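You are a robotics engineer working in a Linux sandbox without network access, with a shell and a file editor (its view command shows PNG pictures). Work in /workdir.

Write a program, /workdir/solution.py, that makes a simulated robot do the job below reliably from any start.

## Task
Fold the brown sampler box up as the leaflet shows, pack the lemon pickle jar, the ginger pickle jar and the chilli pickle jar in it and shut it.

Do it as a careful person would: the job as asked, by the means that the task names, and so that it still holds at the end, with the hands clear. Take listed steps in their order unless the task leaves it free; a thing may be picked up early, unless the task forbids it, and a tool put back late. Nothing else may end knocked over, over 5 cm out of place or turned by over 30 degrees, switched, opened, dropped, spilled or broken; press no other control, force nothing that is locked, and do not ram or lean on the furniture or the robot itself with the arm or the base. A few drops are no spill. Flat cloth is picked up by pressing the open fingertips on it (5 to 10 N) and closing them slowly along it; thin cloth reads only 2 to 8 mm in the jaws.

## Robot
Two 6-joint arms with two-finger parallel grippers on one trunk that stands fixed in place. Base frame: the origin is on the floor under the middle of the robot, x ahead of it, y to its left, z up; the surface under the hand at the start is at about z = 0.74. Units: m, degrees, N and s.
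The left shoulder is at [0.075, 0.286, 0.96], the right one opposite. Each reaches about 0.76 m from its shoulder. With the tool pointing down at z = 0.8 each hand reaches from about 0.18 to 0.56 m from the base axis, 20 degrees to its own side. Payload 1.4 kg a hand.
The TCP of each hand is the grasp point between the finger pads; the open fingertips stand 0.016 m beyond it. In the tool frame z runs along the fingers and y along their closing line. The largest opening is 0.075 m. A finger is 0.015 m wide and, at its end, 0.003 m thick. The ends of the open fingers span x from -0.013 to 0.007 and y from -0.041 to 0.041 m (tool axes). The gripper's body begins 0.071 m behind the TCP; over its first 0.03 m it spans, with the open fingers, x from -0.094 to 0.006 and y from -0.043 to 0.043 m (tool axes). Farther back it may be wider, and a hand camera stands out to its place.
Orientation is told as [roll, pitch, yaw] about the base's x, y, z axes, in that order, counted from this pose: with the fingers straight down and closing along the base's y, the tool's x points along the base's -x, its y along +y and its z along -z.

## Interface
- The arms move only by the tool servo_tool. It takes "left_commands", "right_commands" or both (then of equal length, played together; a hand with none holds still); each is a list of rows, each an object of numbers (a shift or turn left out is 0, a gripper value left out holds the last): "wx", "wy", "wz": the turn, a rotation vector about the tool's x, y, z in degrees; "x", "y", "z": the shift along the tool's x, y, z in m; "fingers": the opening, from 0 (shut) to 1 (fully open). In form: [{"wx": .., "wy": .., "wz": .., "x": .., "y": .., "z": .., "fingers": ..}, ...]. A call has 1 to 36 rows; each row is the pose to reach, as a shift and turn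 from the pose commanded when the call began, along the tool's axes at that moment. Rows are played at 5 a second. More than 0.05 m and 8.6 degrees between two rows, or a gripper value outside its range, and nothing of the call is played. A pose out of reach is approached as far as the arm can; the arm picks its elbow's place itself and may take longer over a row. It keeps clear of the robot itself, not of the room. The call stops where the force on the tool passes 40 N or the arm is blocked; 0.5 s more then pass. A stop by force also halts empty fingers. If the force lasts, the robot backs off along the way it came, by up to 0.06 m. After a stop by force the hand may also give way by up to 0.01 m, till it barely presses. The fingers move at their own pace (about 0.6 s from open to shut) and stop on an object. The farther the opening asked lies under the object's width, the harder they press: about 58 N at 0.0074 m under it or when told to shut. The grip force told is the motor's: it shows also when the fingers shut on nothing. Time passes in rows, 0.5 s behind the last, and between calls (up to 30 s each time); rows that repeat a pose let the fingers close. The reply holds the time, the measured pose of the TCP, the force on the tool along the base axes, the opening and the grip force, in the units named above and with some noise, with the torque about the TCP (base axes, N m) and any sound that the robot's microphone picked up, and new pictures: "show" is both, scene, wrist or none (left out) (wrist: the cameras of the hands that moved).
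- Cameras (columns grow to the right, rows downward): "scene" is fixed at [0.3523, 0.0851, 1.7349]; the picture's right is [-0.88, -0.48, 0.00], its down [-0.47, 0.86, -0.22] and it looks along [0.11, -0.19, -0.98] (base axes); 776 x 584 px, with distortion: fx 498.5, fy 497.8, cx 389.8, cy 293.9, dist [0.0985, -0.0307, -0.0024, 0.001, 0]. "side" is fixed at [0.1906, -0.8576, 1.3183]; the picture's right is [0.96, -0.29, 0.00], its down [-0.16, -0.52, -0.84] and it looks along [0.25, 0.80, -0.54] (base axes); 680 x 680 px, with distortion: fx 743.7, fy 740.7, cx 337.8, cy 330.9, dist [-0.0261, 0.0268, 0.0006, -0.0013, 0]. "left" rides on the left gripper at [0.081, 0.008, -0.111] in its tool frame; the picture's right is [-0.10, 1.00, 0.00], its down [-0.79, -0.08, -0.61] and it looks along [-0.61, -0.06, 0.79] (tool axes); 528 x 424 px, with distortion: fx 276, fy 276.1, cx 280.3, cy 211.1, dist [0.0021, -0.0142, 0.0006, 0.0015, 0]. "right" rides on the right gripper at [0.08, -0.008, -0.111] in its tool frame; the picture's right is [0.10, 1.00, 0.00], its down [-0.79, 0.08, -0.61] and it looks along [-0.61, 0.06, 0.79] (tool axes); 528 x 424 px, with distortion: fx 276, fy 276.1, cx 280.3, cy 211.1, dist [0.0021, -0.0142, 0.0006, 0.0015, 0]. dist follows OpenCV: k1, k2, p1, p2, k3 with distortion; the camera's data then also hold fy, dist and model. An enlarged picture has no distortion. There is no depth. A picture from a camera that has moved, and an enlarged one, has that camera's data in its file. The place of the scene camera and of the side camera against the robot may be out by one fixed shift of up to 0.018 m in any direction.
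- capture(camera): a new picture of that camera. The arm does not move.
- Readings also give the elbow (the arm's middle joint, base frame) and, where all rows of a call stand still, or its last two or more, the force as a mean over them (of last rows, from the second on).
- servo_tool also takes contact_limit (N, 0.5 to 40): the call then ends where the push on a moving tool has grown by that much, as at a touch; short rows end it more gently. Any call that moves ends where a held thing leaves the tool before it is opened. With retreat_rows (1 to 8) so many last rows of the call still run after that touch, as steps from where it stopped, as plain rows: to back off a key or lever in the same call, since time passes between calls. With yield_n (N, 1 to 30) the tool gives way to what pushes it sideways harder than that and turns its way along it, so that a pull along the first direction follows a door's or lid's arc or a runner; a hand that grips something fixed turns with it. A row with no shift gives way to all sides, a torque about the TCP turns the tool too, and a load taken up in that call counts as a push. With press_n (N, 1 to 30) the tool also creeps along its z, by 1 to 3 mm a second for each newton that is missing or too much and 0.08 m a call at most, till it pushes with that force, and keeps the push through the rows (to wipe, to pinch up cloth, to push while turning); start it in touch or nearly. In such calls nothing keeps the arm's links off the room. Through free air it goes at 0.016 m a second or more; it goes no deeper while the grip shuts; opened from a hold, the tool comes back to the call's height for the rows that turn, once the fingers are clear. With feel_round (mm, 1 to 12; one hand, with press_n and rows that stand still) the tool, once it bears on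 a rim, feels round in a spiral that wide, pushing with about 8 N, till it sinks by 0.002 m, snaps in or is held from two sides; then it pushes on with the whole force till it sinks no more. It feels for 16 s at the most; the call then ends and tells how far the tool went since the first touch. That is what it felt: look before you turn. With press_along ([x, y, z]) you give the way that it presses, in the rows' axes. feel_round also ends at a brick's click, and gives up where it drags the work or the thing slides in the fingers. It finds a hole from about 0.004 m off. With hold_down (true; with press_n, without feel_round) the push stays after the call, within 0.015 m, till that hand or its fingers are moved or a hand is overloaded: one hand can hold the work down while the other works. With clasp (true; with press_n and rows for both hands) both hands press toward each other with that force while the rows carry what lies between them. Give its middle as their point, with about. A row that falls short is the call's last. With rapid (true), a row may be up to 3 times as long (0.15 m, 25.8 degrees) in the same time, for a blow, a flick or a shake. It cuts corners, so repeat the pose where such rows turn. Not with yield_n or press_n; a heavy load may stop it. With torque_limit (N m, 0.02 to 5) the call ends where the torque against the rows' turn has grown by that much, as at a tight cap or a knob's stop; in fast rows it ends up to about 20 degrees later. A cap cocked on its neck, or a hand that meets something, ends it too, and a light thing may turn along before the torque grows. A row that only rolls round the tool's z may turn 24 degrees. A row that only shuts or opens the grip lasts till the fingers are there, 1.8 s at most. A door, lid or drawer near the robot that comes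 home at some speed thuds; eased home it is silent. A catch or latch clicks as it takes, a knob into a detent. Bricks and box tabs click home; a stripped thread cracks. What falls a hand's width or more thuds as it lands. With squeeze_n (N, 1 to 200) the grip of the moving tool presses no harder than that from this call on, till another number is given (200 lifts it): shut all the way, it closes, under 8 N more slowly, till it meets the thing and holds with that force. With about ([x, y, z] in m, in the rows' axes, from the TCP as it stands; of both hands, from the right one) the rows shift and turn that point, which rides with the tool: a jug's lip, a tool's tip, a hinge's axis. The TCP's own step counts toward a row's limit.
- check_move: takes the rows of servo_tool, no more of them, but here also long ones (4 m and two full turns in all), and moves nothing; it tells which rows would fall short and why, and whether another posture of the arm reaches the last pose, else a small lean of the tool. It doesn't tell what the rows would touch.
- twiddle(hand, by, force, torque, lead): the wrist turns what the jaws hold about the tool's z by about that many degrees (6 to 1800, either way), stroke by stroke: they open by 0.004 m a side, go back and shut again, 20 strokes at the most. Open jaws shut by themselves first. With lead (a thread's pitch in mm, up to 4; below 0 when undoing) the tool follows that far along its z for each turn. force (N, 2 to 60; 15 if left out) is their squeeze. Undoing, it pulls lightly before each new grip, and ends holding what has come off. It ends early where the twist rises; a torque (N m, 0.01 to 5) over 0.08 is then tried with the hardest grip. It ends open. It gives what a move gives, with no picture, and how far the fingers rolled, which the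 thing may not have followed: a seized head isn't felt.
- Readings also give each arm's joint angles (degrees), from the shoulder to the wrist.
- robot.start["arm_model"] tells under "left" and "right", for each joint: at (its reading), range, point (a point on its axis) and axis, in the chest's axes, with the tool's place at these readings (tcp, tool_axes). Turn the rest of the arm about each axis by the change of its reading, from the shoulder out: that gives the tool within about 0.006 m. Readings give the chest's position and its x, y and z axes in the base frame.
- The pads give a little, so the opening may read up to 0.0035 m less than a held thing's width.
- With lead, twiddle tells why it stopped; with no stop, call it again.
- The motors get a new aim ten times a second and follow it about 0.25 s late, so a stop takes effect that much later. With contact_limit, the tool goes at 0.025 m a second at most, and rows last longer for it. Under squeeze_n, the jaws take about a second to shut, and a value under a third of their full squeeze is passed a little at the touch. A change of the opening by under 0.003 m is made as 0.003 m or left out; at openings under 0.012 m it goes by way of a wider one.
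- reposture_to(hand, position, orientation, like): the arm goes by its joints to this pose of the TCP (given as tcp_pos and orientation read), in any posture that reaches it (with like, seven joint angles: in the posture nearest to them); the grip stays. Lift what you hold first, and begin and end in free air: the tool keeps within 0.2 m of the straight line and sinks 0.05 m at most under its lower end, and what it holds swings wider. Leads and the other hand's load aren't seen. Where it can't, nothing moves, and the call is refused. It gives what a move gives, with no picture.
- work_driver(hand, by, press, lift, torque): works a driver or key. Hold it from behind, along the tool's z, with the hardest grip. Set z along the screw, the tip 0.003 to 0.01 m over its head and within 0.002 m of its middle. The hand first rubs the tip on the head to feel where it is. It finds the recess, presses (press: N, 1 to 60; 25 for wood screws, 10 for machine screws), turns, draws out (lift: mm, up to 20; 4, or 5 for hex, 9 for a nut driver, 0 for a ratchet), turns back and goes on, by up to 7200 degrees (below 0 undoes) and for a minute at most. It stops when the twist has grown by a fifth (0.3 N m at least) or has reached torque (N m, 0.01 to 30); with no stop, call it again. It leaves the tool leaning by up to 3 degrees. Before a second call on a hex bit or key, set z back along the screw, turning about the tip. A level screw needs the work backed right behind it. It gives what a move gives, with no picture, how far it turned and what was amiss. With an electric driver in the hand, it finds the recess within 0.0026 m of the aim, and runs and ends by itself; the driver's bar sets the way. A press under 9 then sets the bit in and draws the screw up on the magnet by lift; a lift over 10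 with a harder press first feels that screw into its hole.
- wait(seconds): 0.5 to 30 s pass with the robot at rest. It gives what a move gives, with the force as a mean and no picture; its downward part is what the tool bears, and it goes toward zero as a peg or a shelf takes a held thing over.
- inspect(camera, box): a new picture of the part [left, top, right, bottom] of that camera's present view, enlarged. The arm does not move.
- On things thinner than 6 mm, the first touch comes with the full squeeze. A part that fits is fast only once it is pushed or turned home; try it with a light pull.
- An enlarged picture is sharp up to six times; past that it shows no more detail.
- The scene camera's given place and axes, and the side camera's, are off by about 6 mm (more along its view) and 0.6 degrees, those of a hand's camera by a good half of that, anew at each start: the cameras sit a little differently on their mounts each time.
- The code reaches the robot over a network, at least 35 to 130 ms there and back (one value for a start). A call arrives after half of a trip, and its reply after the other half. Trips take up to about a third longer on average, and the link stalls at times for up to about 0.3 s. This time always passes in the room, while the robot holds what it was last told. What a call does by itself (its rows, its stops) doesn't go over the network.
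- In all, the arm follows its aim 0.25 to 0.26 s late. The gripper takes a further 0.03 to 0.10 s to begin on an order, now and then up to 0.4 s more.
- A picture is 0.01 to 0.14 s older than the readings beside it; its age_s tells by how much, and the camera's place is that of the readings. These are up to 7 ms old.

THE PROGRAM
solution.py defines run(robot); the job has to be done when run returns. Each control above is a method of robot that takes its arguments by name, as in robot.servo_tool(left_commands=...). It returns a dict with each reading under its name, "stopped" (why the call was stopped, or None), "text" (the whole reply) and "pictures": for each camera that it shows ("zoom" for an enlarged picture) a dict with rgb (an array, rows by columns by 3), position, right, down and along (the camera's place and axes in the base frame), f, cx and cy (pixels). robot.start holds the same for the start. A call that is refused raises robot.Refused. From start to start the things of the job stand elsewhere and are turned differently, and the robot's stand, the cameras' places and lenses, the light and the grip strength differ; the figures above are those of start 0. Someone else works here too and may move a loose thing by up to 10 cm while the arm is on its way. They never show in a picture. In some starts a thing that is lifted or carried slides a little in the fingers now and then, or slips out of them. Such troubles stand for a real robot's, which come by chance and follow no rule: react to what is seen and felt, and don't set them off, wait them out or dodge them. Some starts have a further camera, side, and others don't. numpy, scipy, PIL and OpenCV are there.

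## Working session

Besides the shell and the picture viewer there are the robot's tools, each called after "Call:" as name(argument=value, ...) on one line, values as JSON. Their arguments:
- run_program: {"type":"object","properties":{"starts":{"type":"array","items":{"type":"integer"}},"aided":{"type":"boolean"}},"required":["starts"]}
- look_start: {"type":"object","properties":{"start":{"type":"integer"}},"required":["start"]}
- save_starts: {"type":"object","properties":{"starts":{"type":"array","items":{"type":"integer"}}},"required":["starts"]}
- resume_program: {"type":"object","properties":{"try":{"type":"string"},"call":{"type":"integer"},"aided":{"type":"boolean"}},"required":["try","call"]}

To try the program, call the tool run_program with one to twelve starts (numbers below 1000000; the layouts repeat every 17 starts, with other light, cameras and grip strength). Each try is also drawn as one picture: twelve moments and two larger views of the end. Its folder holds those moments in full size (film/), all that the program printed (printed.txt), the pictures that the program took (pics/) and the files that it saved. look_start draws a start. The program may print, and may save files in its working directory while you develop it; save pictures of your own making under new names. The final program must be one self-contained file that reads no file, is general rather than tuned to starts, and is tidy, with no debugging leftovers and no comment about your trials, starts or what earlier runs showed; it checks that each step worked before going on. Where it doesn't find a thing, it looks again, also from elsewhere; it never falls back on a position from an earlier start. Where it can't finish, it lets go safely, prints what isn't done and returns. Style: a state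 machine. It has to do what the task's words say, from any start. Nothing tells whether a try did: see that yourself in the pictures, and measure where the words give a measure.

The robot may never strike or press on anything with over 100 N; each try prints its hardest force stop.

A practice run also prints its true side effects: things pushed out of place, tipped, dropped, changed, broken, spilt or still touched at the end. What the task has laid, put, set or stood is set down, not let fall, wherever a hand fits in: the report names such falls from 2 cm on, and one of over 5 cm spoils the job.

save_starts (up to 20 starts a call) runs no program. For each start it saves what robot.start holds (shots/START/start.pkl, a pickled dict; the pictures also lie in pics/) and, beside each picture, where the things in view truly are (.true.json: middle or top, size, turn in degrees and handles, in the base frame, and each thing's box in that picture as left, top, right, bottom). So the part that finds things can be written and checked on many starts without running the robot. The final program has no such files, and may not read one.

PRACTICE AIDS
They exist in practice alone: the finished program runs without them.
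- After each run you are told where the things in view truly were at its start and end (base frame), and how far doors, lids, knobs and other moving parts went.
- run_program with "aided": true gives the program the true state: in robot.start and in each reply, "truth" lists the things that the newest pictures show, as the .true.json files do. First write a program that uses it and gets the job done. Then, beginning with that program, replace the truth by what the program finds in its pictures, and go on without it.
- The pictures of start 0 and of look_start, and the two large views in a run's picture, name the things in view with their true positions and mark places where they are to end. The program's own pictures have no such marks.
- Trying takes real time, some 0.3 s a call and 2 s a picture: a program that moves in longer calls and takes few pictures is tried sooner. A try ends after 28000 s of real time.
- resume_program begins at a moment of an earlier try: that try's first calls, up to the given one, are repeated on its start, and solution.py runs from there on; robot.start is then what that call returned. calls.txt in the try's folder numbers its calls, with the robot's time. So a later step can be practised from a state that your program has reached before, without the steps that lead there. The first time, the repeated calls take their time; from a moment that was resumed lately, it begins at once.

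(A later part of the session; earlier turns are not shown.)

Call:
run_program(starts=[255,256,259,260,262,263,264,267,268,269,270,271])

```text
start 255: the program ran to its end; ended at 785 s after 355 calls; force stops 0; side effects: none; picture: runs/132_start255/film.png
truly, at the start (base frame, m): brown sampler box middle [0.341, -0.12, 0.741], turned 148.0 degrees; lemon pickle jar middle [0.472, 0.058, 0.76], turned 74.0 degrees; brown sampler box inside top [0.34, -0.122, 0.743], turned 148.0 degrees; ginger pickle jar middle [0.641, -0.131, 0.76], turned -167.0 degrees; chilli pickle jar middle [0.616, 0.123, 0.76], turned -70.0 degrees; brown sampler box right front ear middle [0.31, 0.031, 0.741], turned to -0.0 degrees (shut 90.0, open 0.0); brown sampler box inner wall middle [0.429, 0.021, 0.741], turned to 0.0 degrees (shut 90.0, open 0.0); brown sampler box wall top middle [0.414, -0.002, 0.741], turned to -0.0 degrees (shut 90.0, open 0.0); brown sampler box front wall middle [0.399, -0.026, 0.741], turned to -0.0 degrees (shut 90.0, open 0.0); brown sampler box right side middle [0.25, -0.064, 0.741], turned to 0.0 degrees (shut 90.0, open 0.0); brown sampler box back wall middle [0.282, -0.215, 0.741], turned to -0.0 degrees (shut 90.0, open 0.0); brown sampler box right back ear middle [0.192, -0.158, 0.741], turned to 0.0 degrees (shut 90.0, open 0.0); brown sampler box left side middle [0.431, -0.176, 0.741], turned to 0.0 degrees (shut 90.0, open 0.0); brown sampler box left back ear middle [0.372, -0.27, 0.741], turned to 0.0 degrees (shut 90.0, open 0.0); brown sampler box left front ear middle [0.49, -0.081, 0.741], turned to -0.0 degrees (shut 90.0, open 0.0); brown sampler box lid middle [0.226, -0.305, 0.741], turned to 0.0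 degrees (shut 90.0, open 0.0)
truly, at the end (base frame, m): brown sampler box middle [0.406, -0.01, 0.741], turned 170.0 degrees; lemon pickle jar middle [0.449, 0.006, 0.763], turned 103.0 degrees; brown sampler box inside top [0.405, -0.012, 0.743], turned 170.0 degrees; ginger pickle jar middle [0.406, -0.05, 0.763], turned 176.0 degrees; chilli pickle jar middle [0.388, 0.019, 0.763], turned -53.0 degrees; brown sampler box right front ear middle [0.369, 0.081, 0.766], turned to 89.6 degrees (shut 90.0, open 0.0); brown sampler box wall top middle [0.42, 0.072, 0.79], turned to 91.9 degrees (shut 90.0, open 0.0); brown sampler box front wall middle [0.421, 0.075, 0.766], turned to 89.4 degrees (shut 90.0, open 0.0); brown sampler box inner wall middle [0.42, 0.068, 0.766], turned to 87.3 degrees (shut 90.0, open 0.0); brown sampler box lid flap middle [0.419, 0.064, 0.768], turned to 86.2 degrees (shut 90.0, open 0.0); brown sampler box right side middle [0.325, 0.004, 0.766], turned to 89.6 degrees (shut 90.0, open 0.0); brown sampler box right lid wing middle [0.33, -0.001, 0.77], turned to 92.5 degrees (shut 90.0, open 0.0); brown sampler box left front ear middle [0.472, 0.063, 0.766], turned to 89.6 degrees (shut 90.0, open 0.0); brown sampler box lid middle [0.404, -0.017, 0.789], turned to 93.5 degrees (shut 90.0, open 0.0); brown sampler box right back ear middle [0.338, -0.083, 0.766], turned to 89.4 degrees (shut 90.0, open 0.0); leaflet middle [0.655, -0.447, 0.873], turned -126.0 degrees
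truly, parts that move: brown sampler box right front ear turns from 90 (shut) to 0 (open) degrees: -0 at the start, -16.6 to 90.1 on the way, 89.6 at the end; brown sampler box inner wall turns from 90 (shut) to 0 (open) degrees: 0 at the start, 0 to 109.3 on the way, 87.3 at the end; brown sampler box wall top turns from 90 (shut) to 0 (open) degrees: -0 at the start, -0.4 to 91.9 on the way, 91.9 at the end; brown sampler box front wall turns from 90 (shut) to 0 (open) degrees: -0 at the start, -0 to 90.5 on the way, 89.4 at the end; brown sampler box right side turns from 90 (shut) to 0 (open) degrees: 0 at the start, 0 to 143.7 on the way, 89.6 at the end; brown sampler box back wall turns from 90 (shut) to 0 (open) degrees: -0 at the start, -1.7 to 90.5 on the way, 87.5 at the end; brown sampler box right back ear turns from 90 (shut) to 0 (open) degrees: 0 at the start, -17 to 110.8 on the way, 89.4 at the end; brown sampler box left side turns from 90 (shut) to 0 (open) degrees: 0 at the start, 0 to 143.9 on the way, 89.6 at the end
The box is folded, packed and shut.

start 256: the program ran to its end; ended at 836 s after 366 calls; force stops 0; side effects: none; picture: runs/132_start256/film.png
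truly, at the start (base frame, m): brown sampler box middle [0.375, -0.111, 0.741], turned 131.0 degrees; lemon pickle jar middle [0.384, 0.126, 0.76], turned 47.0 degrees; brown sampler box inside top [0.373, -0.112, 0.743], turned 131.0 degrees; ginger pickle jar middle [0.573, 0.031, 0.76], turned 177.0 degrees; chilli pickle jar middle [0.47, 0.093, 0.76], turned 175.0 degrees; brown sampler box right front ear middle [0.39, 0.043, 0.741], turned to 0.0 degrees (shut 90.0, open 0.0); brown sampler box right back ear middle [0.222, -0.103, 0.741], turned to 0.0 degrees (shut 90.0, open 0.0); brown sampler box back wall middle [0.291, -0.183, 0.741], turned to -0.0 degrees (shut 90.0, open 0.0); brown sampler box right side middle [0.305, -0.03, 0.741], turned to 0.0 degrees (shut 90.0, open 0.0); brown sampler box inner wall middle [0.501, -0.002, 0.741], turned to -0.0 degrees (shut 90.0, open 0.0); brown sampler box right lid wing middle [0.145, -0.182, 0.742], turned to 0.0 degrees (shut 90.0, open 0.0); brown sampler box wall top middle [0.48, -0.02, 0.741], turned to -0.0 degrees (shut 90.0, open 0.0); brown sampler box front wall middle [0.459, -0.038, 0.741], turned to -0.0 degrees (shut 90.0, open 0.0); brown sampler box lid middle [0.21, -0.253, 0.741], turned to 0.0 degrees (shut 90.0, open 0.0); brown sampler box left back ear middle [0.36, -0.263, 0.741], turned to 0.0 degrees (shut 90.0, open 0.0); brown sampler box left side middle [0.444, -0.191, 0.741], turned to 0.0 degrees (shut 90.0, open 0.0)
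truly, at the end (base frame, m): brown sampler box middle [0.401, -0.007, 0.741], turned 167.0 degrees; lemon pickle jar middle [0.384, 0.024, 0.763], turned 96.0 degrees; brown sampler box inside top [0.401, -0.009, 0.743], turned 167.0 degrees; ginger pickle jar middle [0.442, 0.006, 0.763], turned -159.0 degrees; chilli pickle jar middle [0.4, -0.045, 0.763], turned -137.0 degrees; brown sampler box right front ear middle [0.369, 0.086, 0.766], turned to 89.6 degrees (shut 90.0, open 0.0); brown sampler box wall top middle [0.42, 0.074, 0.79], turned to 92.3 degrees (shut 90.0, open 0.0); brown sampler box front wall middle [0.421, 0.078, 0.766], turned to 89.4 degrees (shut 90.0, open 0.0); brown sampler box lid flap middle [0.418, 0.066, 0.77], turned to 87.0 degrees (shut 90.0, open 0.0); brown sampler box inner wall middle [0.42, 0.071, 0.766], turned to 86.8 degrees (shut 90.0, open 0.0); brown sampler box right side middle [0.322, 0.012, 0.766], turned to 89.6 degrees (shut 90.0, open 0.0); brown sampler box right lid wing middle [0.326, 0.007, 0.771], turned to 93.1 degrees (shut 90.0, open 0.0); brown sampler box left front ear middle [0.471, 0.062, 0.766], turned to 89.6 degrees (shut 90.0, open 0.0); brown sampler box lid middle [0.399, -0.014, 0.79], turned to 92.6 degrees (shut 90.0, open 0.0); leaflet middle [0.629, -0.409, 0.873], turned -145.0 degrees; brown sampler box back wall middle [0.381, -0.092, 0.766], turned to 87.4 degrees (shut 90.0, open 0.0)
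truly, parts that move: brown sampler box right front ear turns from 90 (shut) to 0 (open) degrees: 0 at the start, -16.1 to 90.2 on the way, 89.6 at the end; brown sampler box right back ear turns from 90 (shut) to 0 (open) degrees: 0 at the start, -16.5 to 110.4 on the way, 89.4 at the end; brown sampler box back wall turns from 90 (shut) to 0 (open) degrees: -0 at the start, -1.6 to 90.6 on the way, 87.4 at the end; brown sampler box right side turns from 90 (shut) to 0 (open) degrees: 0 at the start, 0 to 143.5 on the way, 89.6 at the end; brown sampler box inner wall turns from 90 (shut) to 0 (open) degrees: -0 at the start, -0.1 to 110.9 on the way, 86.8 at the end; brown sampler box right lid wing turns from 90 (shut) to 0 (open) degrees: 0 at the start, 0 to 172 on the way, 93.1 at the end; brown sampler box wall top turns from 90 (shut) to 0 (open) degrees: -0 at the start, -0.4 to 92.3 on the way, 92.3 at the end; brown sampler box front wall turns from 90 (shut) to 0 (open) degrees: -0 at the start, -0.1 to 90.5 on the way, 89.4 at the end
The box is folded, packed and shut.

start 259: the program ran to its end; ended at 785 s after 346 calls; force stops 0; side effects: none; picture: runs/132_start259/film.png
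truly, at the start (base frame, m): brown sampler box middle [0.335, -0.209, 0.741], turned 145.0 degrees; lemon pickle jar middle [0.623, 0.102, 0.76], turned 133.0 degrees; brown sampler box inside top [0.334, -0.21, 0.743], turned 145.0 degrees; ginger pickle jar middle [0.464, 0.045, 0.76], turned 64.0 degrees; chilli pickle jar middle [0.549, -0.012, 0.76], turned 119.0 degrees; brown sampler box back wall middle [0.272, -0.3, 0.741], turned to -0.0 degrees (shut 90.0, open 0.0); brown sampler box left side middle [0.422, -0.27, 0.741], turned to 0.0 degrees (shut 90.0, open 0.0); brown sampler box right side middle [0.249, -0.148, 0.741], turned to 0.0 degrees (shut 90.0, open 0.0); brown sampler box right front ear middle [0.313, -0.056, 0.741], turned to -0.0 degrees (shut 90.0, open 0.0); brown sampler box left back ear middle [0.359, -0.36, 0.741], turned to 0.0 degrees (shut 90.0, open 0.0); brown sampler box right back ear middle [0.185, -0.238, 0.741], turned to 0.0 degrees (shut 90.0, open 0.0); brown sampler box front wall middle [0.399, -0.117, 0.741], turned to -0.0 degrees (shut 90.0, open 0.0); brown sampler box wall top middle [0.415, -0.095, 0.741], turned to -0.0 degrees (shut 90.0, open 0.0); brown sampler box lid middle [0.211, -0.386, 0.741], turned to 0.0 degrees (shut 90.0, open 0.0); brown sampler box left front ear middle [0.487, -0.177, 0.741], turned to -0.0 degrees (shut 90.0, open 0.0); brown sampler box inner wall middle [0.431, -0.072, 0.741], turned to 0.0 degrees (shut 90.0, open 0.0)
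truly, at the end (base frame, m): brown sampler box middle [0.402, -0.012, 0.741], turned 167.0 degrees; brown sampler box inside top [0.401, -0.014, 0.743], turned 167.0 degrees; ginger pickle jar middle [0.446, 0.0, 0.763], turned 92.0 degrees; leaflet middle [0.477, -0.481, 0.873], turned -135.0 degrees; brown sampler box right front ear middle [0.37, 0.081, 0.766], turned to 89.6 degrees (shut 90.0, open 0.0); brown sampler box wall top middle [0.421, 0.069, 0.79], turned to 92.3 degrees (shut 90.0, open 0.0); brown sampler box front wall middle [0.422, 0.073, 0.766], turned to 89.4 degrees (shut 90.0, open 0.0); brown sampler box lid flap middle [0.419, 0.061, 0.771], turned to 87.3 degrees (shut 90.0, open 0.0); brown sampler box inner wall middle [0.42, 0.066, 0.766], turned to 86.9 degrees (shut 90.0, open 0.0); brown sampler box right side middle [0.322, 0.007, 0.766], turned to 89.6 degrees (shut 90.0, open 0.0); brown sampler box right lid wing middle [0.327, 0.002, 0.772], turned to 94.4 degrees (shut 90.0, open 0.0); brown sampler box left front ear middle [0.472, 0.057, 0.766], turned to 89.6 degrees (shut 90.0, open 0.0); brown sampler box lid middle [0.4, -0.019, 0.791], turned to 92.3 degrees (shut 90.0, open 0.0); brown sampler box back wall middle [0.382, -0.097, 0.766], turned to 87.4 degrees (shut 90.0, open 0.0); brown sampler box right back ear middle [0.33, -0.081, 0.766], turned to 89.4 degrees (shut 90.0, open 0.0); brown sampler box left back ear middle [0.435, -0.106, 0.766], turned to 89.4 degrees (shut 90.0, open 0.0)
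truly, parts that move: brown sampler box back wall turns from 90 (shut) to 0 (open) degrees: -0 at the start, -1.6 to 90.6 on the way, 87.4 at the end; brown sampler box left side turns from 90 (shut) to 0 (open) degrees: 0 at the start, 0 to 143.8 on the way, 89.6 at the end; brown sampler box right side turns from 90 (shut) to 0 (open) degrees: 0 at the start, 0 to 143.8 on the way, 89.6 at the end; brown sampler box right front ear turns from 90 (shut) to 0 (open) degrees: -0 at the start, -17 to 90.8 on the way, 89.6 at the end; brown sampler box left back ear turns from 90 (shut) to 0 (open) degrees: 0 at the start, -17.3 to 93.9 on the way, 89.4 at the end; brown sampler box right back ear turns from 90 (shut) to 0 (open) degrees: 0 at the start, -17.3 to 103.3 on the way, 89.4 at the end; brown sampler box front wall turns from 90 (shut) to 0 (open) degrees: -0 at the start, -0 to 90.5 on the way, 89.4 at the end; brown sampler box wall top turns from 90 (shut) to 0 (open) degrees: -0 at the start, -0.4 to 92.3 on the way, 92.3 at the end
The box is folded, packed and shut.

start 260: the program ran to its end; ended at 769 s after 344 calls; force stops 0; side effects: none; picture: runs/132_start260/film.png
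truly, at the start (base frame, m): brown sampler box middle [0.308, -0.092, 0.741], turned 136.0 degrees; lemon pickle jar middle [0.474, 0.193, 0.76], turned 18.0 degrees; brown sampler box inside top [0.307, -0.093, 0.743], turned 136.0 degrees; ginger pickle jar middle [0.609, 0.067, 0.76], turned -161.0 degrees; chilli pickle jar middle [0.706, 0.008, 0.76], turned -179.0 degrees; brown sampler box left side middle [0.385, -0.165, 0.741], turned to 0.0 degrees (shut 90.0, open 0.0); brown sampler box back wall middle [0.231, -0.172, 0.741], turned to -0.0 degrees (shut 90.0, open 0.0); brown sampler box left back ear middle [0.308, -0.245, 0.741], turned to 0.0 degrees (shut 90.0, open 0.0); brown sampler box right side middle [0.231, -0.018, 0.741], turned to 0.0 degrees (shut 90.0, open 0.0); brown sampler box front wall middle [0.385, -0.011, 0.741], turned to -0.0 degrees (shut 90.0, open 0.0); brown sampler box left front ear middle [0.462, -0.083, 0.741], turned to -0.0 degrees (shut 90.0, open 0.0); brown sampler box right back ear middle [0.155, -0.099, 0.741], turned to 0.0 degrees (shut 90.0, open 0.0); brown sampler box wall top middle [0.404, 0.009, 0.741], turned to -0.0 degrees (shut 90.0, open 0.0); brown sampler box lid middle [0.158, -0.249, 0.741], turned to 0.0 degrees (shut 90.0, open 0.0); brown sampler box right front ear middle [0.309, 0.063, 0.741], turned to -0.0 degrees (shut 90.0, open 0.0); brown sampler box inner wall middle [0.423, 0.029, 0.741], turned to 0.0 degrees (shut 90.0, open 0.0)
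truly, at the end (base frame, m): brown sampler box middle [0.396, -0.016, 0.741], turned 167.0 degrees; lemon pickle jar middle [0.443, -0.004, 0.763], turned 29.0 degrees; brown sampler box inside top [0.396, -0.018, 0.743], turned 167.0 degrees; ginger pickle jar middle [0.391, -0.055, 0.763], turned -140.0 degrees; chilli pickle jar middle [0.381, 0.013, 0.763], turned -157.0 degrees; brown sampler box wall top middle [0.415, 0.065, 0.79], turned to 91.7 degrees (shut 90.0, open 0.0); brown sampler box front wall middle [0.415, 0.068, 0.766], turned to 89.4 degrees (shut 90.0, open 0.0); brown sampler box inner wall middle [0.414, 0.061, 0.766], turned to 87.5 degrees (shut 90.0, open 0.0); brown sampler box lid flap middle [0.413, 0.057, 0.768], turned to 86.4 degrees (shut 90.0, open 0.0); leaflet middle [0.57, -0.363, 0.873], turned -116.0 degrees; brown sampler box right side middle [0.317, 0.001, 0.766], turned to 89.6 degrees (shut 90.0, open 0.0); brown sampler box right lid wing middle [0.322, -0.004, 0.77], turned to 95.5 degrees (shut 90.0, open 0.0); brown sampler box left front ear middle [0.466, 0.054, 0.766], turned to 89.6 degrees (shut 90.0, open 0.0); brown sampler box lid middle [0.395, -0.023, 0.789], turned to 93.3 degrees (shut 90.0, open 0.0); brown sampler box back wall middle [0.377, -0.102, 0.766], turned to 87.5 degrees (shut 90.0, open 0.0); brown sampler box right back ear middle [0.325, -0.086, 0.766], turned to 89.4 degrees (shut 90.0, open 0.0)
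truly, parts that move: brown sampler box left side turns from 90 (shut) to 0 (open) degrees: 0 at the start, 0 to 144.3 on the way, 89.6 at the end; brown sampler box back wall turns from 90 (shut) to 0 (open) degrees: -0 at the start, -1.7 to 90.5 on the way, 87.5 at the end; brown sampler box left back ear turns from 90 (shut) to 0 (open) degrees: 0 at the start, -18.6 to 91.2 on the way, 89.7 at the end; brown sampler box right side turns from 90 (shut) to 0 (open) degrees: 0 at the start, 0 to 143.7 on the way, 89.6 at the end; brown sampler box front wall turns from 90 (shut) to 0 (open) degrees: -0 at the start, -0.1 to 90.5 on the way, 89.4 at the end; brown sampler box left front ear turns from 90 (shut) to 0 (open) degrees: -0 at the start, -18.3 to 92.4 on the way, 89.6 at the end; brown sampler box right back ear turns from 90 (shut) to 0 (open) degrees: 0 at the start, -17 to 111.9 on the way, 89.4 at the end; brown sampler box wall top turns from 90 (shut) to 0 (open) degrees: -0 at the start, -0.5 to 91.7 on the way, 91.7 at the end
The box is folded, packed and shut.

start 262: the program ran to its end; ended at 871 s after 418 calls; force stops 6, the hardest at 40 N; side effects: none; picture: runs/132_start262/film.png
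truly, at the start (base frame, m): brown sampler box middle [0.395, -0.064, 0.741], turned 106.0 degrees; lemon pickle jar middle [0.618, -0.006, 0.76], turned 83.0 degrees; brown sampler box inside top [0.394, -0.065, 0.743], turned 106.0 degrees; ginger pickle jar middle [0.465, 0.159, 0.76], turned -145.0 degrees; chilli pickle jar middle [0.559, 0.112, 0.76], turned 107.0 degrees; brown sampler box back wall middle [0.288, -0.095, 0.741], turned to -0.0 degrees (shut 90.0, open 0.0); brown sampler box left back ear middle [0.318, -0.197, 0.741], turned to 0.0 degrees (shut 90.0, open 0.0); brown sampler box left side middle [0.424, -0.166, 0.741], turned to -0.0 degrees (shut 90.0, open 0.0); brown sampler box lid middle [0.186, -0.124, 0.741], turned to 0.0 degrees (shut 90.0, open 0.0); brown sampler box right side middle [0.366, 0.038, 0.741], turned to 0.0 degrees (shut 90.0, open 0.0); brown sampler box right back ear middle [0.26, 0.007, 0.741], turned to 0.0 degrees (shut 90.0, open 0.0); brown sampler box left lid wing middle [0.21, -0.217, 0.741], turned to 0.0 degrees (shut 90.0, open 0.0); brown sampler box right front ear middle [0.474, 0.069, 0.741], turned to -0.0 degrees (shut 90.0, open 0.0); brown sampler box right lid wing middle [0.157, -0.032, 0.741], turned to 0.0 degrees (shut 90.0, open 0.0); brown sampler box front wall middle [0.502, -0.034, 0.741], turned to -0.0 degrees (shut 90.0, open 0.0); brown sampler box left front ear middle [0.532, -0.135, 0.741], turned to -0.0 degrees (shut 90.0, open 0.0)
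truly, at the end (base frame, m): brown sampler box middle [0.393, -0.025, 0.741], turned 166.0 degrees; lemon pickle jar middle [0.438, -0.014, 0.763], turned 108.0 degrees; brown sampler box inside top [0.393, -0.026, 0.743], turned 166.0 degrees; ginger pickle jar middle [0.559, 0.227, 0.76], turned -141.0 degrees; chilli pickle jar middle [0.608, 0.085, 0.76], turned 106.0 degrees; brown sampler box lid flap middle [0.341, -0.241, 0.899], turned to 68.9 degrees (shut 90.0, open 0.0); brown sampler box lid middle [0.35, -0.203, 0.818], turned to 39.9 degrees (shut 90.0, open 0.0); brown sampler box right lid wing middle [0.28, -0.173, 0.832], turned to 94.5 degrees (shut 90.0, open 0.0); brown sampler box left lid wing middle [0.426, -0.208, 0.832], turned to 94.5 degrees (shut 90.0, open 0.0); brown sampler box right front ear middle [0.362, 0.069, 0.767], turned to 89.6 degrees (shut 90.0, open 0.0); brown sampler box wall top middle [0.413, 0.056, 0.791], turned to 76.0 degrees (shut 90.0, open 0.0); brown sampler box front wall middle [0.414, 0.06, 0.766], turned to 89.6 degrees (shut 90.0, open 0.0); brown sampler box inner wall middle [0.412, 0.053, 0.768], turned to 102.9 degrees (shut 90.0, open 0.0); brown sampler box right side middle [0.313, -0.005, 0.766], turned to 88.7 degrees (shut 90.0, open 0.0); brown sampler box left front ear middle [0.464, 0.044, 0.767], turned to 89.6 degrees (shut 90.0, open 0.0); leaflet middle [0.609, -0.354, 0.873], turned -140.0 degrees
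truly, parts that move: brown sampler box back wall turns from 90 (shut) to 0 (open) degrees: -0 at the start, -1.6 to 28.9 on the way, 12.9 at the end; brown sampler box left back ear turns from 90 (shut) to 0 (open) degrees: 0 at the start, -16.4 to 90.9 on the way, 88.6 at the end; brown sampler box left side turns from 90 (shut) to 0 (open) degrees: -0 at the start, -0 to 143.4 on the way, 88.7 at the end; brown sampler box lid turns from 90 (shut) to 0 (open) degrees: 0 at the start, -2.9 to 60.3 on the way, 39.9 at the end; brown sampler box right side turns from 90 (shut) to 0 (open) degrees: 0 at the start, 0 to 143.8 on the way, 88.7 at the end; brown sampler box right back ear turns from 90 (shut) to 0 (open) degrees: 0 at the start, -17.3 to 99.2 on the way, 88.7 at the end; brown sampler box left lid wing turns from 90 (shut) to 0 (open) degrees: 0 at the start, 0 to 172 on the way, 94.5 at the end; brown sampler box right front ear turns from 90 (shut) to 0 (open) degrees: -0 at the start, -17 to 89.8 on the way, 89.6 at the end
claw_wall: stopped in row 1 (right hand): the force on the tool passed its limit at 40 N (the readings are from after the stop); the commanded pose is now the measured one
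pack: stopped in row 13 (left hand): the force on the tool passed its limit at 40 N (the readings are from after the stop); the commanded pose is now the measured one
pack: stopped in row 13 (left hand): the force on the tool passed its limit at 40 N (the readings are from after the stop); the commanded pose is now the measured one
pack: stopped in row 13 (left hand): the force on the tool passed its limit at 40 N (the readings are from after the stop); the commanded pose is now the measured one
pack: stopped in row 15 (left hand): the force on the tool passed its limit at 40 N (the readings are from after the stop); the commanded pose is now the measured one
pack: stopped in row 13 (left hand): the force on the tool passed its limit at 40 N (the readings are from after the stop); the commanded pose is now the measured one
Not done: ginger jar, chilli jar, flap in the tray, shut lid

start 263: the program ran to its end; ended at 837 s after 365 calls; force stops 1, the hardest at 40 N; side effects: none; picture: runs/132_start263/film.png
truly, at the start (base frame, m): brown sampler box middle [0.323, -0.123, 0.741], turned 142.0 degrees; lemon pickle jar middle [0.524, 0.084, 0.76], turned -119.0 degrees; brown sampler box inside top [0.322, -0.124, 0.743], turned 142.0 degrees; ginger pickle jar middle [0.63, 0.023, 0.76], turned 20.0 degrees; chilli pickle jar middle [0.655, -0.084, 0.76], turned -9.0 degrees; brown sampler box right front ear middle [0.308, 0.031, 0.741], turned to -0.0 degrees (shut 90.0, open 0.0); brown sampler box inner wall middle [0.425, 0.009, 0.741], turned to 0.0 degrees (shut 90.0, open 0.0); brown sampler box wall top middle [0.408, -0.013, 0.741], turned to -0.0 degrees (shut 90.0, open 0.0); brown sampler box front wall middle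 [0.391, -0.035, 0.741], turned to -0.0 degrees (shut 90.0, open 0.0); brown sampler box right side middle [0.239, -0.058, 0.741], turned to 0.0 degrees (shut 90.0, open 0.0); brown sampler box back wall middle [0.255, -0.211, 0.741], turned to -0.0 degrees (shut 90.0, open 0.0); brown sampler box left side middle [0.407, -0.188, 0.741], turned to 0.0 degrees (shut 90.0, open 0.0); brown sampler box right back ear middle [0.172, -0.146, 0.741], turned to 0.0 degrees (shut 90.0, open 0.0); brown sampler box left back ear middle [0.34, -0.275, 0.741], turned to 0.0 degrees (shut 90.0, open 0.0); brown sampler box left front ear middle [0.476, -0.099, 0.741], turned to -0.0 degrees (shut 90.0, open 0.0); brown sampler box lid middle [0.191, -0.295, 0.741], turned to 0.0 degrees (shut 90.0, open 0.0)
truly, at the end (base frame, m): brown sampler box middle [0.403, -0.014, 0.741], turned 167.0 degrees; lemon pickle jar middle [0.449, -0.002, 0.763], turned -99.0 degrees; brown sampler box inside top [0.403, -0.015, 0.743], turned 167.0 degrees; ginger pickle jar middle [0.386, 0.016, 0.763], turned 42.0 degrees; chilli pickle jar middle [0.401, -0.054, 0.763], turned -32.0 degrees; brown sampler box right front ear middle [0.371, 0.079, 0.766], turned to 89.6 degrees (shut 90.0, open 0.0); brown sampler box wall top middle [0.422, 0.068, 0.79], turned to 91.8 degrees (shut 90.0, open 0.0); brown sampler box front wall middle [0.423, 0.071, 0.766], turned to 89.4 degrees (shut 90.0, open 0.0); brown sampler box inner wall middle [0.421, 0.064, 0.766], turned to 87.4 degrees (shut 90.0, open 0.0); brown sampler box lid flap middle [0.42, 0.06, 0.768], turned to 86.3 degrees (shut 90.0, open 0.0); brown sampler box right side middle [0.324, 0.005, 0.766], turned to 89.6 degrees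 (shut 90.0, open 0.0); brown sampler box right lid wing middle [0.329, -0.001, 0.77], turned to 94.6 degrees (shut 90.0, open 0.0); brown sampler box left front ear middle [0.473, 0.056, 0.766], turned to 89.6 degrees (shut 90.0, open 0.0); leaflet middle [0.602, -0.399, 0.873], turned -147.0 degrees; brown sampler box lid middle [0.402, -0.02, 0.789], turned to 93.4 degrees (shut 90.0, open 0.0); brown sampler box back wall middle [0.384, -0.099, 0.766], turned to 87.5 degrees (shut 90.0, open 0.0)
truly, parts that move: brown sampler box right front ear turns from 90 (shut) to 0 (open) degrees: -0 at the start, -18.1 to 90.1 on the way, 89.6 at the end; brown sampler box inner wall turns from 90 (shut) to 0 (open) degrees: 0 at the start, 0 to 109.7 on the way, 87.4 at the end; brown sampler box wall top turns from 90 (shut) to 0 (open) degrees: -0 at the start, -0.5 to 91.8 on the way, 91.8 at the end; brown sampler box front wall turns from 90 (shut) to 0 (open) degrees: -0 at the start, -0.1 to 90.5 on the way, 89.4 at the end; brown sampler box right side turns from 90 (shut) to 0 (open) degrees: 0 at the start, 0 to 144.2 on the way, 89.6 at the end; brown sampler box back wall turns from 90 (shut) to 0 (open) degrees: -0 at the start, -1.7 to 90.6 on the way, 87.5 at the end; brown sampler box left side turns from 90 (shut) to 0 (open) degrees: 0 at the start, 0 to 144 on the way, 89.6 at the end; brown sampler box right back ear turns from 90 (shut) to 0 (open) degrees: 0 at the start, -18.5 to 114.6 on the way, 89.7 at the end
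claw_wall: stopped in row 4 (right hand): the force on the tool passed its limit at 40 N (the readings are from after the stop); the commanded pose is now the measured one
The box is folded, packed and shut.

start 264: the program ran to its end; ended at 781 s after 351 calls; force stops 0; side effects: none; picture: runs/132_start264/film.png
truly, at the start (base frame, m): brown sampler box middle [0.344, -0.137, 0.741], turned 161.0 degrees; lemon pickle jar middle [0.504, 0.153, 0.76], turned 147.0 degrees; brown sampler box inside top [0.344, -0.138, 0.743], turned 161.0 degrees; ginger pickle jar middle [0.608, -0.008, 0.76], turned 120.0 degrees; chilli pickle jar middle [0.573, 0.207, 0.76], turned 24.0 degrees; brown sampler box back wall middle [0.308, -0.242, 0.741], turned to -0.0 degrees (shut 90.0, open 0.0); brown sampler box left side middle [0.445, -0.172, 0.741], turned to 0.0 degrees (shut 90.0, open 0.0); brown sampler box left back ear middle [0.408, -0.276, 0.741], turned to 0.0 degrees (shut 90.0, open 0.0); brown sampler box right side middle [0.244, -0.102, 0.741], turned to 0.0 degrees (shut 90.0, open 0.0); brown sampler box right back ear middle [0.208, -0.207, 0.741], turned to 0.0 degrees (shut 90.0, open 0.0); brown sampler box front wall middle [0.381, -0.032, 0.741], turned to -0.0 degrees (shut 90.0, open 0.0); brown sampler box lid middle [0.273, -0.342, 0.741], turned to 0.0 degrees (shut 90.0, open 0.0); brown sampler box left front ear middle [0.482, -0.065, 0.741], turned to -0.0 degrees (shut 90.0, open 0.0); brown sampler box wall top middle [0.39, -0.005, 0.741], turned to -0.0 degrees (shut 90.0, open 0.0); brown sampler box left lid wing middle [0.363, -0.377, 0.741], turned to 0.0 degrees (shut 90.0, open 0.0); brown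 sampler box right front ear middle [0.281, 0.004, 0.741], turned to -0.0 degrees (shut 90.0, open 0.0)
truly, at the end (base frame, m): brown sampler box middle [0.4, -0.017, 0.741], turned 167.0 degrees; lemon pickle jar middle [0.445, -0.005, 0.763], turned 161.0 degrees; brown sampler box inside top [0.4, -0.018, 0.743], turned 167.0 degrees; ginger pickle jar middle [0.391, 0.012, 0.763], turned 145.0 degrees; chilli pickle jar middle [0.398, -0.055, 0.763], turned 30.0 degrees; brown sampler box right front ear middle [0.368, 0.076, 0.766], turned to 89.6 degrees (shut 90.0, open 0.0); brown sampler box wall top middle [0.419, 0.064, 0.79], turned to 91.0 degrees (shut 90.0, open 0.0); brown sampler box front wall middle [0.42, 0.068, 0.766], turned to 89.4 degrees (shut 90.0, open 0.0); brown sampler box inner wall middle [0.418, 0.061, 0.766], turned to 88.1 degrees (shut 90.0, open 0.0); brown sampler box lid flap middle [0.417, 0.056, 0.768], turned to 86.5 degrees (shut 90.0, open 0.0); brown sampler box right side middle [0.321, 0.002, 0.766], turned to 89.5 degrees (shut 90.0, open 0.0); brown sampler box right lid wing middle [0.326, -0.003, 0.77], turned to 94.1 degrees (shut 90.0, open 0.0); brown sampler box left front ear middle [0.47, 0.052, 0.766], turned to 89.6 degrees (shut 90.0, open 0.0); brown sampler box lid middle [0.398, -0.024, 0.789], turned to 93.2 degrees (shut 90.0, open 0.0); leaflet middle [0.617, -0.374, 0.873], turned -149.0 degrees; brown sampler box back wall middle [0.38, -0.102, 0.766], turned to 87.5 degrees (shut 90.0, open 0.0)
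truly, parts that move: brown sampler box back wall turns from 90 (shut) to 0 (open) degrees: -0 at the start, -1.6 to 90.6 on the way, 87.5 at the end; brown sampler box left side turns from 90 (shut) to 0 (open) degrees: 0 at the start, 0 to 144.1 on the way, 89.5 at the end; brown sampler box left back ear turns from 90 (shut) to 0 (open) degrees: 0 at the start, -18.2 to 94 on the way, 89.5 at the end; brown sampler box right side turns from 90 (shut) to 0 (open) degrees: 0 at the start, 0 to 142.3 on the way, 89.5 at the end; brown sampler box right back ear turns from 90 (shut) to 0 (open) degrees: 0 at the start, -13 to 111.1 on the way, 89.5 at the end; brown sampler box front wall turns from 90 (shut) to 0 (open) degrees: -0 at the start, -0.1 to 90.5 on the way, 89.4 at the end; brown sampler box lid turns from 90 (shut) to 0 (open) degrees: 0 at the start, -2.9 to 93.3 on the way, 93.2 at the end; brown sampler box left front ear turns from 90 (shut) to 0 (open) degrees: -0 at the start, -17.8 to 92 on the way, 89.6 at the end
The box is folded, packed and shut.

start 267: the program ran to its end; ended at 800 s after 354 calls; force stops 0; side effects: none; picture: runs/132_start267/film.png
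truly, at the start (base frame, m): brown sampler box middle [0.327, -0.128, 0.741], turned 125.0 degrees; lemon pickle jar middle [0.685, 0.043, 0.76], turned 141.0 degrees; brown sampler box inside top [0.326, -0.129, 0.743], turned 125.0 degrees; ginger pickle jar middle [0.528, 0.029, 0.76], turned 2.0 degrees; chilli pickle jar middle [0.493, 0.122, 0.76], turned 64.0 degrees; brown sampler box right front ear middle [0.359, 0.023, 0.741], turned to -0.0 degrees (shut 90.0, open 0.0); brown sampler box right side middle [0.266, -0.041, 0.741], turned to -0.0 degrees (shut 90.0, open 0.0); brown sampler box front wall middle [0.418, -0.064, 0.741], turned to -0.0 degrees (shut 90.0, open 0.0); brown sampler box wall top middle [0.441, -0.048, 0.741], turned to -0.0 degrees (shut 90.0, open 0.0); brown sampler box inner wall middle [0.464, -0.032, 0.741], turned to 0.0 degrees (shut 90.0, open 0.0); brown sampler box back wall middle [0.236, -0.192, 0.741], turned to -0.0 degrees (shut 90.0, open 0.0); brown sampler box left side middle [0.388, -0.215, 0.741], turned to 0.0 degrees (shut 90.0, open 0.0); brown sampler box left back ear middle [0.297, -0.278, 0.741], turned to 0.0 degrees (shut 90.0, open 0.0); brown sampler box right back ear middle [0.176, -0.104, 0.741], turned to 0.0 degrees (shut 90.0, open 0.0); brown sampler box lid middle [0.149, -0.252, 0.741], turned to 0.0 degrees (shut 90.0, open 0.0); brown sampler box left lid wing middle [0.201, -0.333, 0.741], turned to 0.0 degrees (shut 90.0, open 0.0)
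truly, at the end (base frame, m): brown sampler box middle [0.404, -0.014, 0.741], turned 165.0 degrees; lemon pickle jar middle [0.395, 0.015, 0.763], turned 158.0 degrees; brown sampler box inside top [0.404, -0.016, 0.743], turned 165.0 degrees; ginger pickle jar middle [0.448, -0.004, 0.763], turned 27.0 degrees; chilli pickle jar middle [0.399, -0.053, 0.763], turned 80.0 degrees; brown sampler box right front ear middle [0.375, 0.08, 0.766], turned to 89.6 degrees (shut 90.0, open 0.0); leaflet middle [0.539, -0.413, 0.873], turned -129.0 degrees; brown sampler box wall top middle [0.426, 0.066, 0.79], turned to 92.3 degrees (shut 90.0, open 0.0); brown sampler box front wall middle [0.427, 0.07, 0.766], turned to 89.4 degrees (shut 90.0, open 0.0); brown sampler box inner wall middle [0.425, 0.063, 0.766], turned to 86.9 degrees (shut 90.0, open 0.0); brown sampler box lid flap middle [0.424, 0.058, 0.767], turned to 86.1 degrees (shut 90.0, open 0.0); brown sampler box right side middle [0.325, 0.007, 0.766], turned to 89.7 degrees (shut 90.0, open 0.0); brown sampler box right lid wing middle [0.33, 0.001, 0.77], turned to 94.9 degrees (shut 90.0, open 0.0); brown sampler box left front ear middle [0.476, 0.053, 0.766], turned to 89.6 degrees (shut 90.0, open 0.0); brown sampler box lid middle [0.402, -0.021, 0.789], turned to 93.6 degrees (shut 90.0, open 0.0); brown sampler box back wall middle [0.381, -0.099, 0.766], turned to 87.5 degrees (shut 90.0, open 0.0)
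truly, parts that move: brown sampler box right front ear turns from 90 (shut) to 0 (open) degrees: -0 at the start, -17.6 to 90 on the way, 89.6 at the end; brown sampler box right side turns from 90 (shut) to 0 (open) degrees: -0 at the start, -0 to 144 on the way, 89.7 at the end; brown sampler box front wall turns from 90 (shut) to 0 (open) degrees: -0 at the start, -0 to 90.5 on the way, 89.4 at the end; brown sampler box wall top turns from 90 (shut) to 0 (open) degrees: -0 at the start, -0.4 to 92.3 on the way, 92.3 at the end; brown sampler box inner wall turns from 90 (shut) to 0 (open) degrees: 0 at the start, 0 to 109 on the way, 86.9 at the end; brown sampler box back wall turns from 90 (shut) to 0 (open) degrees: -0 at the start, -1.7 to 90.6 on the way, 87.5 at the end; brown sampler box left side turns from 90 (shut) to 0 (open) degrees: 0 at the start, 0 to 144.1 on the way, 89.7 at the end; brown sampler box left back ear turns from 90 (shut) to 0 (open) degrees: 0 at the start, -18.1 to 91.7 on the way, 89.4 at the end
The box is folded, packed and shut.

start 268: the program ran to its end; ended at 815 s after 363 calls; force stops 0; side effects: none; picture: runs/132_start268/film.png
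truly, at the start (base frame, m): brown sampler box middle [0.503, -0.16, 0.741], turned 155.0 degrees; lemon pickle jar middle [0.582, 0.055, 0.76], turned 112.0 degrees; brown sampler box inside top [0.503, -0.162, 0.743], turned 155.0 degrees; ginger pickle jar middle [0.44, 0.176, 0.76], turned 132.0 degrees; chilli pickle jar middle [0.687, -0.004, 0.76], turned 164.0 degrees; brown sampler box right back ear middle [0.361, -0.217, 0.741], turned to 0.0 degrees (shut 90.0, open 0.0); brown sampler box right side middle [0.407, -0.116, 0.741], turned to 0.0 degrees (shut 90.0, open 0.0); brown sampler box back wall middle [0.457, -0.261, 0.741], turned to -0.0 degrees (shut 90.0, open 0.0); brown sampler box right lid wing middle [0.324, -0.32, 0.741], turned to 0.0 degrees (shut 90.0, open 0.0); brown sampler box right front ear middle [0.454, -0.014, 0.741], turned to -0.0 degrees (shut 90.0, open 0.0); brown sampler box lid middle [0.413, -0.358, 0.741], turned to 0.0 degrees (shut 90.0, open 0.0); brown sampler box front wall middle [0.55, -0.059, 0.741], turned to -0.0 degrees (shut 90.0, open 0.0); brown sampler box left back ear middle [0.553, -0.305, 0.741], turned to 0.0 degrees (shut 90.0, open 0.0); brown sampler box wall top middle [0.561, -0.034, 0.741], turned to -0.0 degrees (shut 90.0, open 0.0); brown sampler box left side middle [0.6, -0.205, 0.741], turned to 0.0 degrees (shut 90.0, open 0.0); brown sampler box inner wall middle [0.573, -0.009, 0.741], turned to 0.0 degrees (shut 90.0, open 0.0)
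truly, at the end (base frame, m): brown sampler box middle [0.401, -0.014, 0.741], turned 167.0 degrees; lemon pickle jar middle [0.446, -0.002, 0.763], turned 132.0 degrees; brown sampler box inside top [0.401, -0.016, 0.743], turned 167.0 degrees; chilli pickle jar middle [0.383, 0.017, 0.763], turned -173.0 degrees; brown sampler box right front ear middle [0.369, 0.079, 0.766], turned to 89.6 degrees (shut 90.0, open 0.0); brown sampler box wall top middle [0.42, 0.067, 0.79], turned to 92.0 degrees (shut 90.0, open 0.0); brown sampler box front wall middle [0.421, 0.07, 0.766], turned to 89.4 degrees (shut 90.0, open 0.0); brown sampler box inner wall middle [0.419, 0.063, 0.766], turned to 87.2 degrees (shut 90.0, open 0.0); brown sampler box lid flap middle [0.418, 0.059, 0.768], turned to 86.4 degrees (shut 90.0, open 0.0); brown sampler box right side middle [0.322, 0.004, 0.766], turned to 89.7 degrees (shut 90.0, open 0.0); brown sampler box right lid wing middle [0.327, -0.002, 0.77], turned to 94.6 degrees (shut 90.0, open 0.0); brown sampler box left front ear middle [0.471, 0.055, 0.766], turned to 89.6 degrees (shut 90.0, open 0.0); brown sampler box lid middle [0.4, -0.021, 0.789], turned to 93.3 degrees (shut 90.0, open 0.0); brown sampler box back wall middle [0.382, -0.1, 0.766], turned to 87.5 degrees (shut 90.0, open 0.0); brown sampler box right back ear middle [0.33, -0.084, 0.766], turned to 89.4 degrees (shut 90.0, open 0.0); brown sampler box left back ear middle [0.436, -0.108, 0.766], turned to 89.4 degrees (shut 90.0, open 0.0)
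truly, parts that move: brown sampler box right back ear turns from 90 (shut) to 0 (open) degrees: 0 at the start, -18.3 to 114.5 on the way, 89.4 at the end; brown sampler box right side turns from 90 (shut) to 0 (open) degrees: 0 at the start, 0 to 144.1 on the way, 89.7 at the end; brown sampler box back wall turns from 90 (shut) to 0 (open) degrees: -0 at the start, -1.6 to 90.6 on the way, 87.5 at the end; brown sampler box right lid wing turns from 90 (shut) to 0 (open) degrees: 0 at the start, 0 to 172 on the way, 94.6 at the end; brown sampler box right front ear turns from 90 (shut) to 0 (open) degrees: -0 at the start, -17.9 to 90.1 on the way, 89.6 at the end; brown sampler box lid turns from 90 (shut) to 0 (open) degrees: 0 at the start, -2.8 to 94.7 on the way, 93.3 at the end; brown sampler box front wall turns from 90 (shut) to 0 (open) degrees: -0 at the start, -0 to 90.5 on the way, 89.4 at the end; brown sampler box left back ear turns from 90 (shut) to 0 (open) degrees: 0 at the start, -19.6 to 91.7 on the way, 89.4 at the end
The box is folded, packed and shut.

start 269: the program ran to its end; ended at 805 s after 354 calls; force stops 0; side effects: none; picture: runs/132_start269/film.png
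truly, at the start (base frame, m): brown sampler box middle [0.38, -0.14, 0.741], turned 120.0 degrees; lemon pickle jar middle [0.677, 0.054, 0.76], turned 36.0 degrees; brown sampler box inside top [0.378, -0.141, 0.743], turned 120.0 degrees; ginger pickle jar middle [0.641, -0.028, 0.76], turned 103.0 degrees; chilli pickle jar middle [0.518, 0.064, 0.76], turned -40.0 degrees; brown sampler box left side middle [0.433, -0.232, 0.741], turned to 0.0 degrees (shut 90.0, open 0.0); brown sampler box left back ear middle [0.337, -0.287, 0.741], turned to 0.0 degrees (shut 90.0, open 0.0); brown sampler box back wall middle [0.283, -0.196, 0.741], turned to -0.0 degrees (shut 90.0, open 0.0); brown sampler box right front ear middle [0.424, 0.008, 0.741], turned to -0.0 degrees (shut 90.0, open 0.0); brown sampler box right side middle [0.326, -0.048, 0.741], turned to 0.0 degrees (shut 90.0, open 0.0); brown sampler box front wall middle [0.476, -0.084, 0.741], turned to -0.0 degrees (shut 90.0, open 0.0); brown sampler box left front ear middle [0.53, -0.175, 0.741], turned to -0.0 degrees (shut 90.0, open 0.0); brown sampler box right back ear middle [0.231, -0.103, 0.741], turned to 0.0 degrees (shut 90.0, open 0.0); brown sampler box lid middle [0.191, -0.249, 0.741], turned to 0.0 degrees (shut 90.0, open 0.0); brown sampler box left lid wing middle [0.237, -0.333, 0.741], turned to 0.0 degrees (shut 90.0, open 0.0); leaflet middle [0.457, -0.458, 0.873], turned -141.0 degrees
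truly, at the end (base frame, m): brown sampler box middle [0.401, -0.011, 0.741], turned 166.0 degrees; lemon pickle jar middle [0.398, -0.048, 0.763], turned 54.0 degrees; brown sampler box inside top [0.401, -0.012, 0.743], turned 166.0 degrees; chilli pickle jar middle [0.449, 0.002, 0.763], turned -17.0 degrees; leaflet middle [0.457, -0.458, 0.873], turned -141.0 degrees; brown sampler box wall top middle [0.421, 0.07, 0.79], turned to 91.6 degrees (shut 90.0, open 0.0); brown sampler box front wall middle [0.422, 0.074, 0.766], turned to 89.4 degrees (shut 90.0, open 0.0); brown sampler box inner wall middle [0.42, 0.067, 0.766], turned to 87.6 degrees (shut 90.0, open 0.0); brown sampler box lid flap middle [0.419, 0.062, 0.769], turned to 86.6 degrees (shut 90.0, open 0.0); brown sampler box right side middle [0.322, 0.009, 0.766], turned to 89.6 degrees (shut 90.0, open 0.0); brown sampler box right lid wing middle [0.327, 0.003, 0.771], turned to 93.4 degrees (shut 90.0, open 0.0); brown sampler box left front ear middle [0.472, 0.058, 0.766], turned to 89.6 degrees (shut 90.0, open 0.0); brown sampler box lid middle [0.4, -0.018, 0.79], turned to 93.1 degrees (shut 90.0, open 0.0); brown sampler box back wall middle [0.381, -0.096, 0.766], turned to 87.5 degrees (shut 90.0, open 0.0); brown sampler box left back ear middle [0.434, -0.105, 0.766], turned to 89.4 degrees (shut 90.0, open 0.0); brown sampler box left lid wing middle [0.474, -0.032, 0.771], turned to 94.8 degrees (shut 90.0, open 0.0)
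truly, parts that move: brown sampler box left side turns from 90 (shut) to 0 (open) degrees: 0 at the start, 0 to 144.4 on the way, 89.6 at the end; brown sampler box left back ear turns from 90 (shut) to 0 (open) degrees: 0 at the start, -18.8 to 90.9 on the way, 89.4 at the end; brown sampler box back wall turns from 90 (shut) to 0 (open) degrees: -0 at the start, -1.7 to 90.5 on the way, 87.5 at the end; brown sampler box right front ear turns from 90 (shut) to 0 (open) degrees: -0 at the start, -15.6 to 89.9 on the way, 89.6 at the end; brown sampler box right side turns from 90 (shut) to 0 (open) degrees: 0 at the start, 0 to 143.4 on the way, 89.6 at the end; brown sampler box front wall turns from 90 (shut) to 0 (open) degrees: -0 at the start, -0.2 to 90.5 on the way, 89.4 at the end; brown sampler box left front ear turns from 90 (shut) to 0 (open) degrees: -0 at the start, -18.5 to 92.1 on the way, 89.6 at the end; brown sampler box right back ear turns from 90 (shut) to 0 (open) degrees: 0 at the start, -16.3 to 117.8 on the way, 89.4 at the end
The box is folded, packed and shut.

start 270: the program ran to its end; ended at 960 s after 405 calls; force stops 0; side effects: none; picture: runs/132_start270/film.png
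truly, at the start (base frame, m): brown sampler box middle [0.335, -0.186, 0.741], turned 141.0 degrees; lemon pickle jar middle [0.423, 0.05, 0.76], turned 86.0 degrees; brown sampler box inside top [0.334, -0.188, 0.743], turned 141.0 degrees; ginger pickle jar middle [0.6, -0.047, 0.76], turned -135.0 degrees; chilli pickle jar middle [0.476, 0.117, 0.76], turned -77.0 degrees; brown sampler box left side middle [0.418, -0.252, 0.741], turned to 0.0 degrees (shut 90.0, open 0.0); brown sampler box back wall middle [0.265, -0.273, 0.741], turned to -0.0 degrees (shut 90.0, open 0.0); brown sampler box right side middle [0.252, -0.12, 0.741], turned to 0.0 degrees (shut 90.0, open 0.0); brown sampler box left back ear middle [0.349, -0.339, 0.741], turned to 0.0 degrees (shut 90.0, open 0.0); brown sampler box front wall middle [0.404, -0.099, 0.741], turned to -0.0 degrees (shut 90.0, open 0.0); brown sampler box right back ear middle [0.183, -0.207, 0.741], turned to 0.0 degrees (shut 90.0, open 0.0); brown sampler box right front ear middle [0.322, -0.032, 0.741], turned to -0.0 degrees (shut 90.0, open 0.0); brown sampler box left front ear middle [0.488, -0.164, 0.741], turned to -0.0 degrees (shut 90.0, open 0.0); brown sampler box wall top middle [0.421, -0.077, 0.741], turned to -0.0 degrees (shut 90.0, open 0.0); brown sampler box inner wall middle [0.438, -0.056, 0.741], turned to 0.0 degrees (shut 90.0, open 0.0); brown sampler box lid middle [0.199, -0.356, 0.741], turned to 0.0 degrees (shut 90.0, open 0.0)
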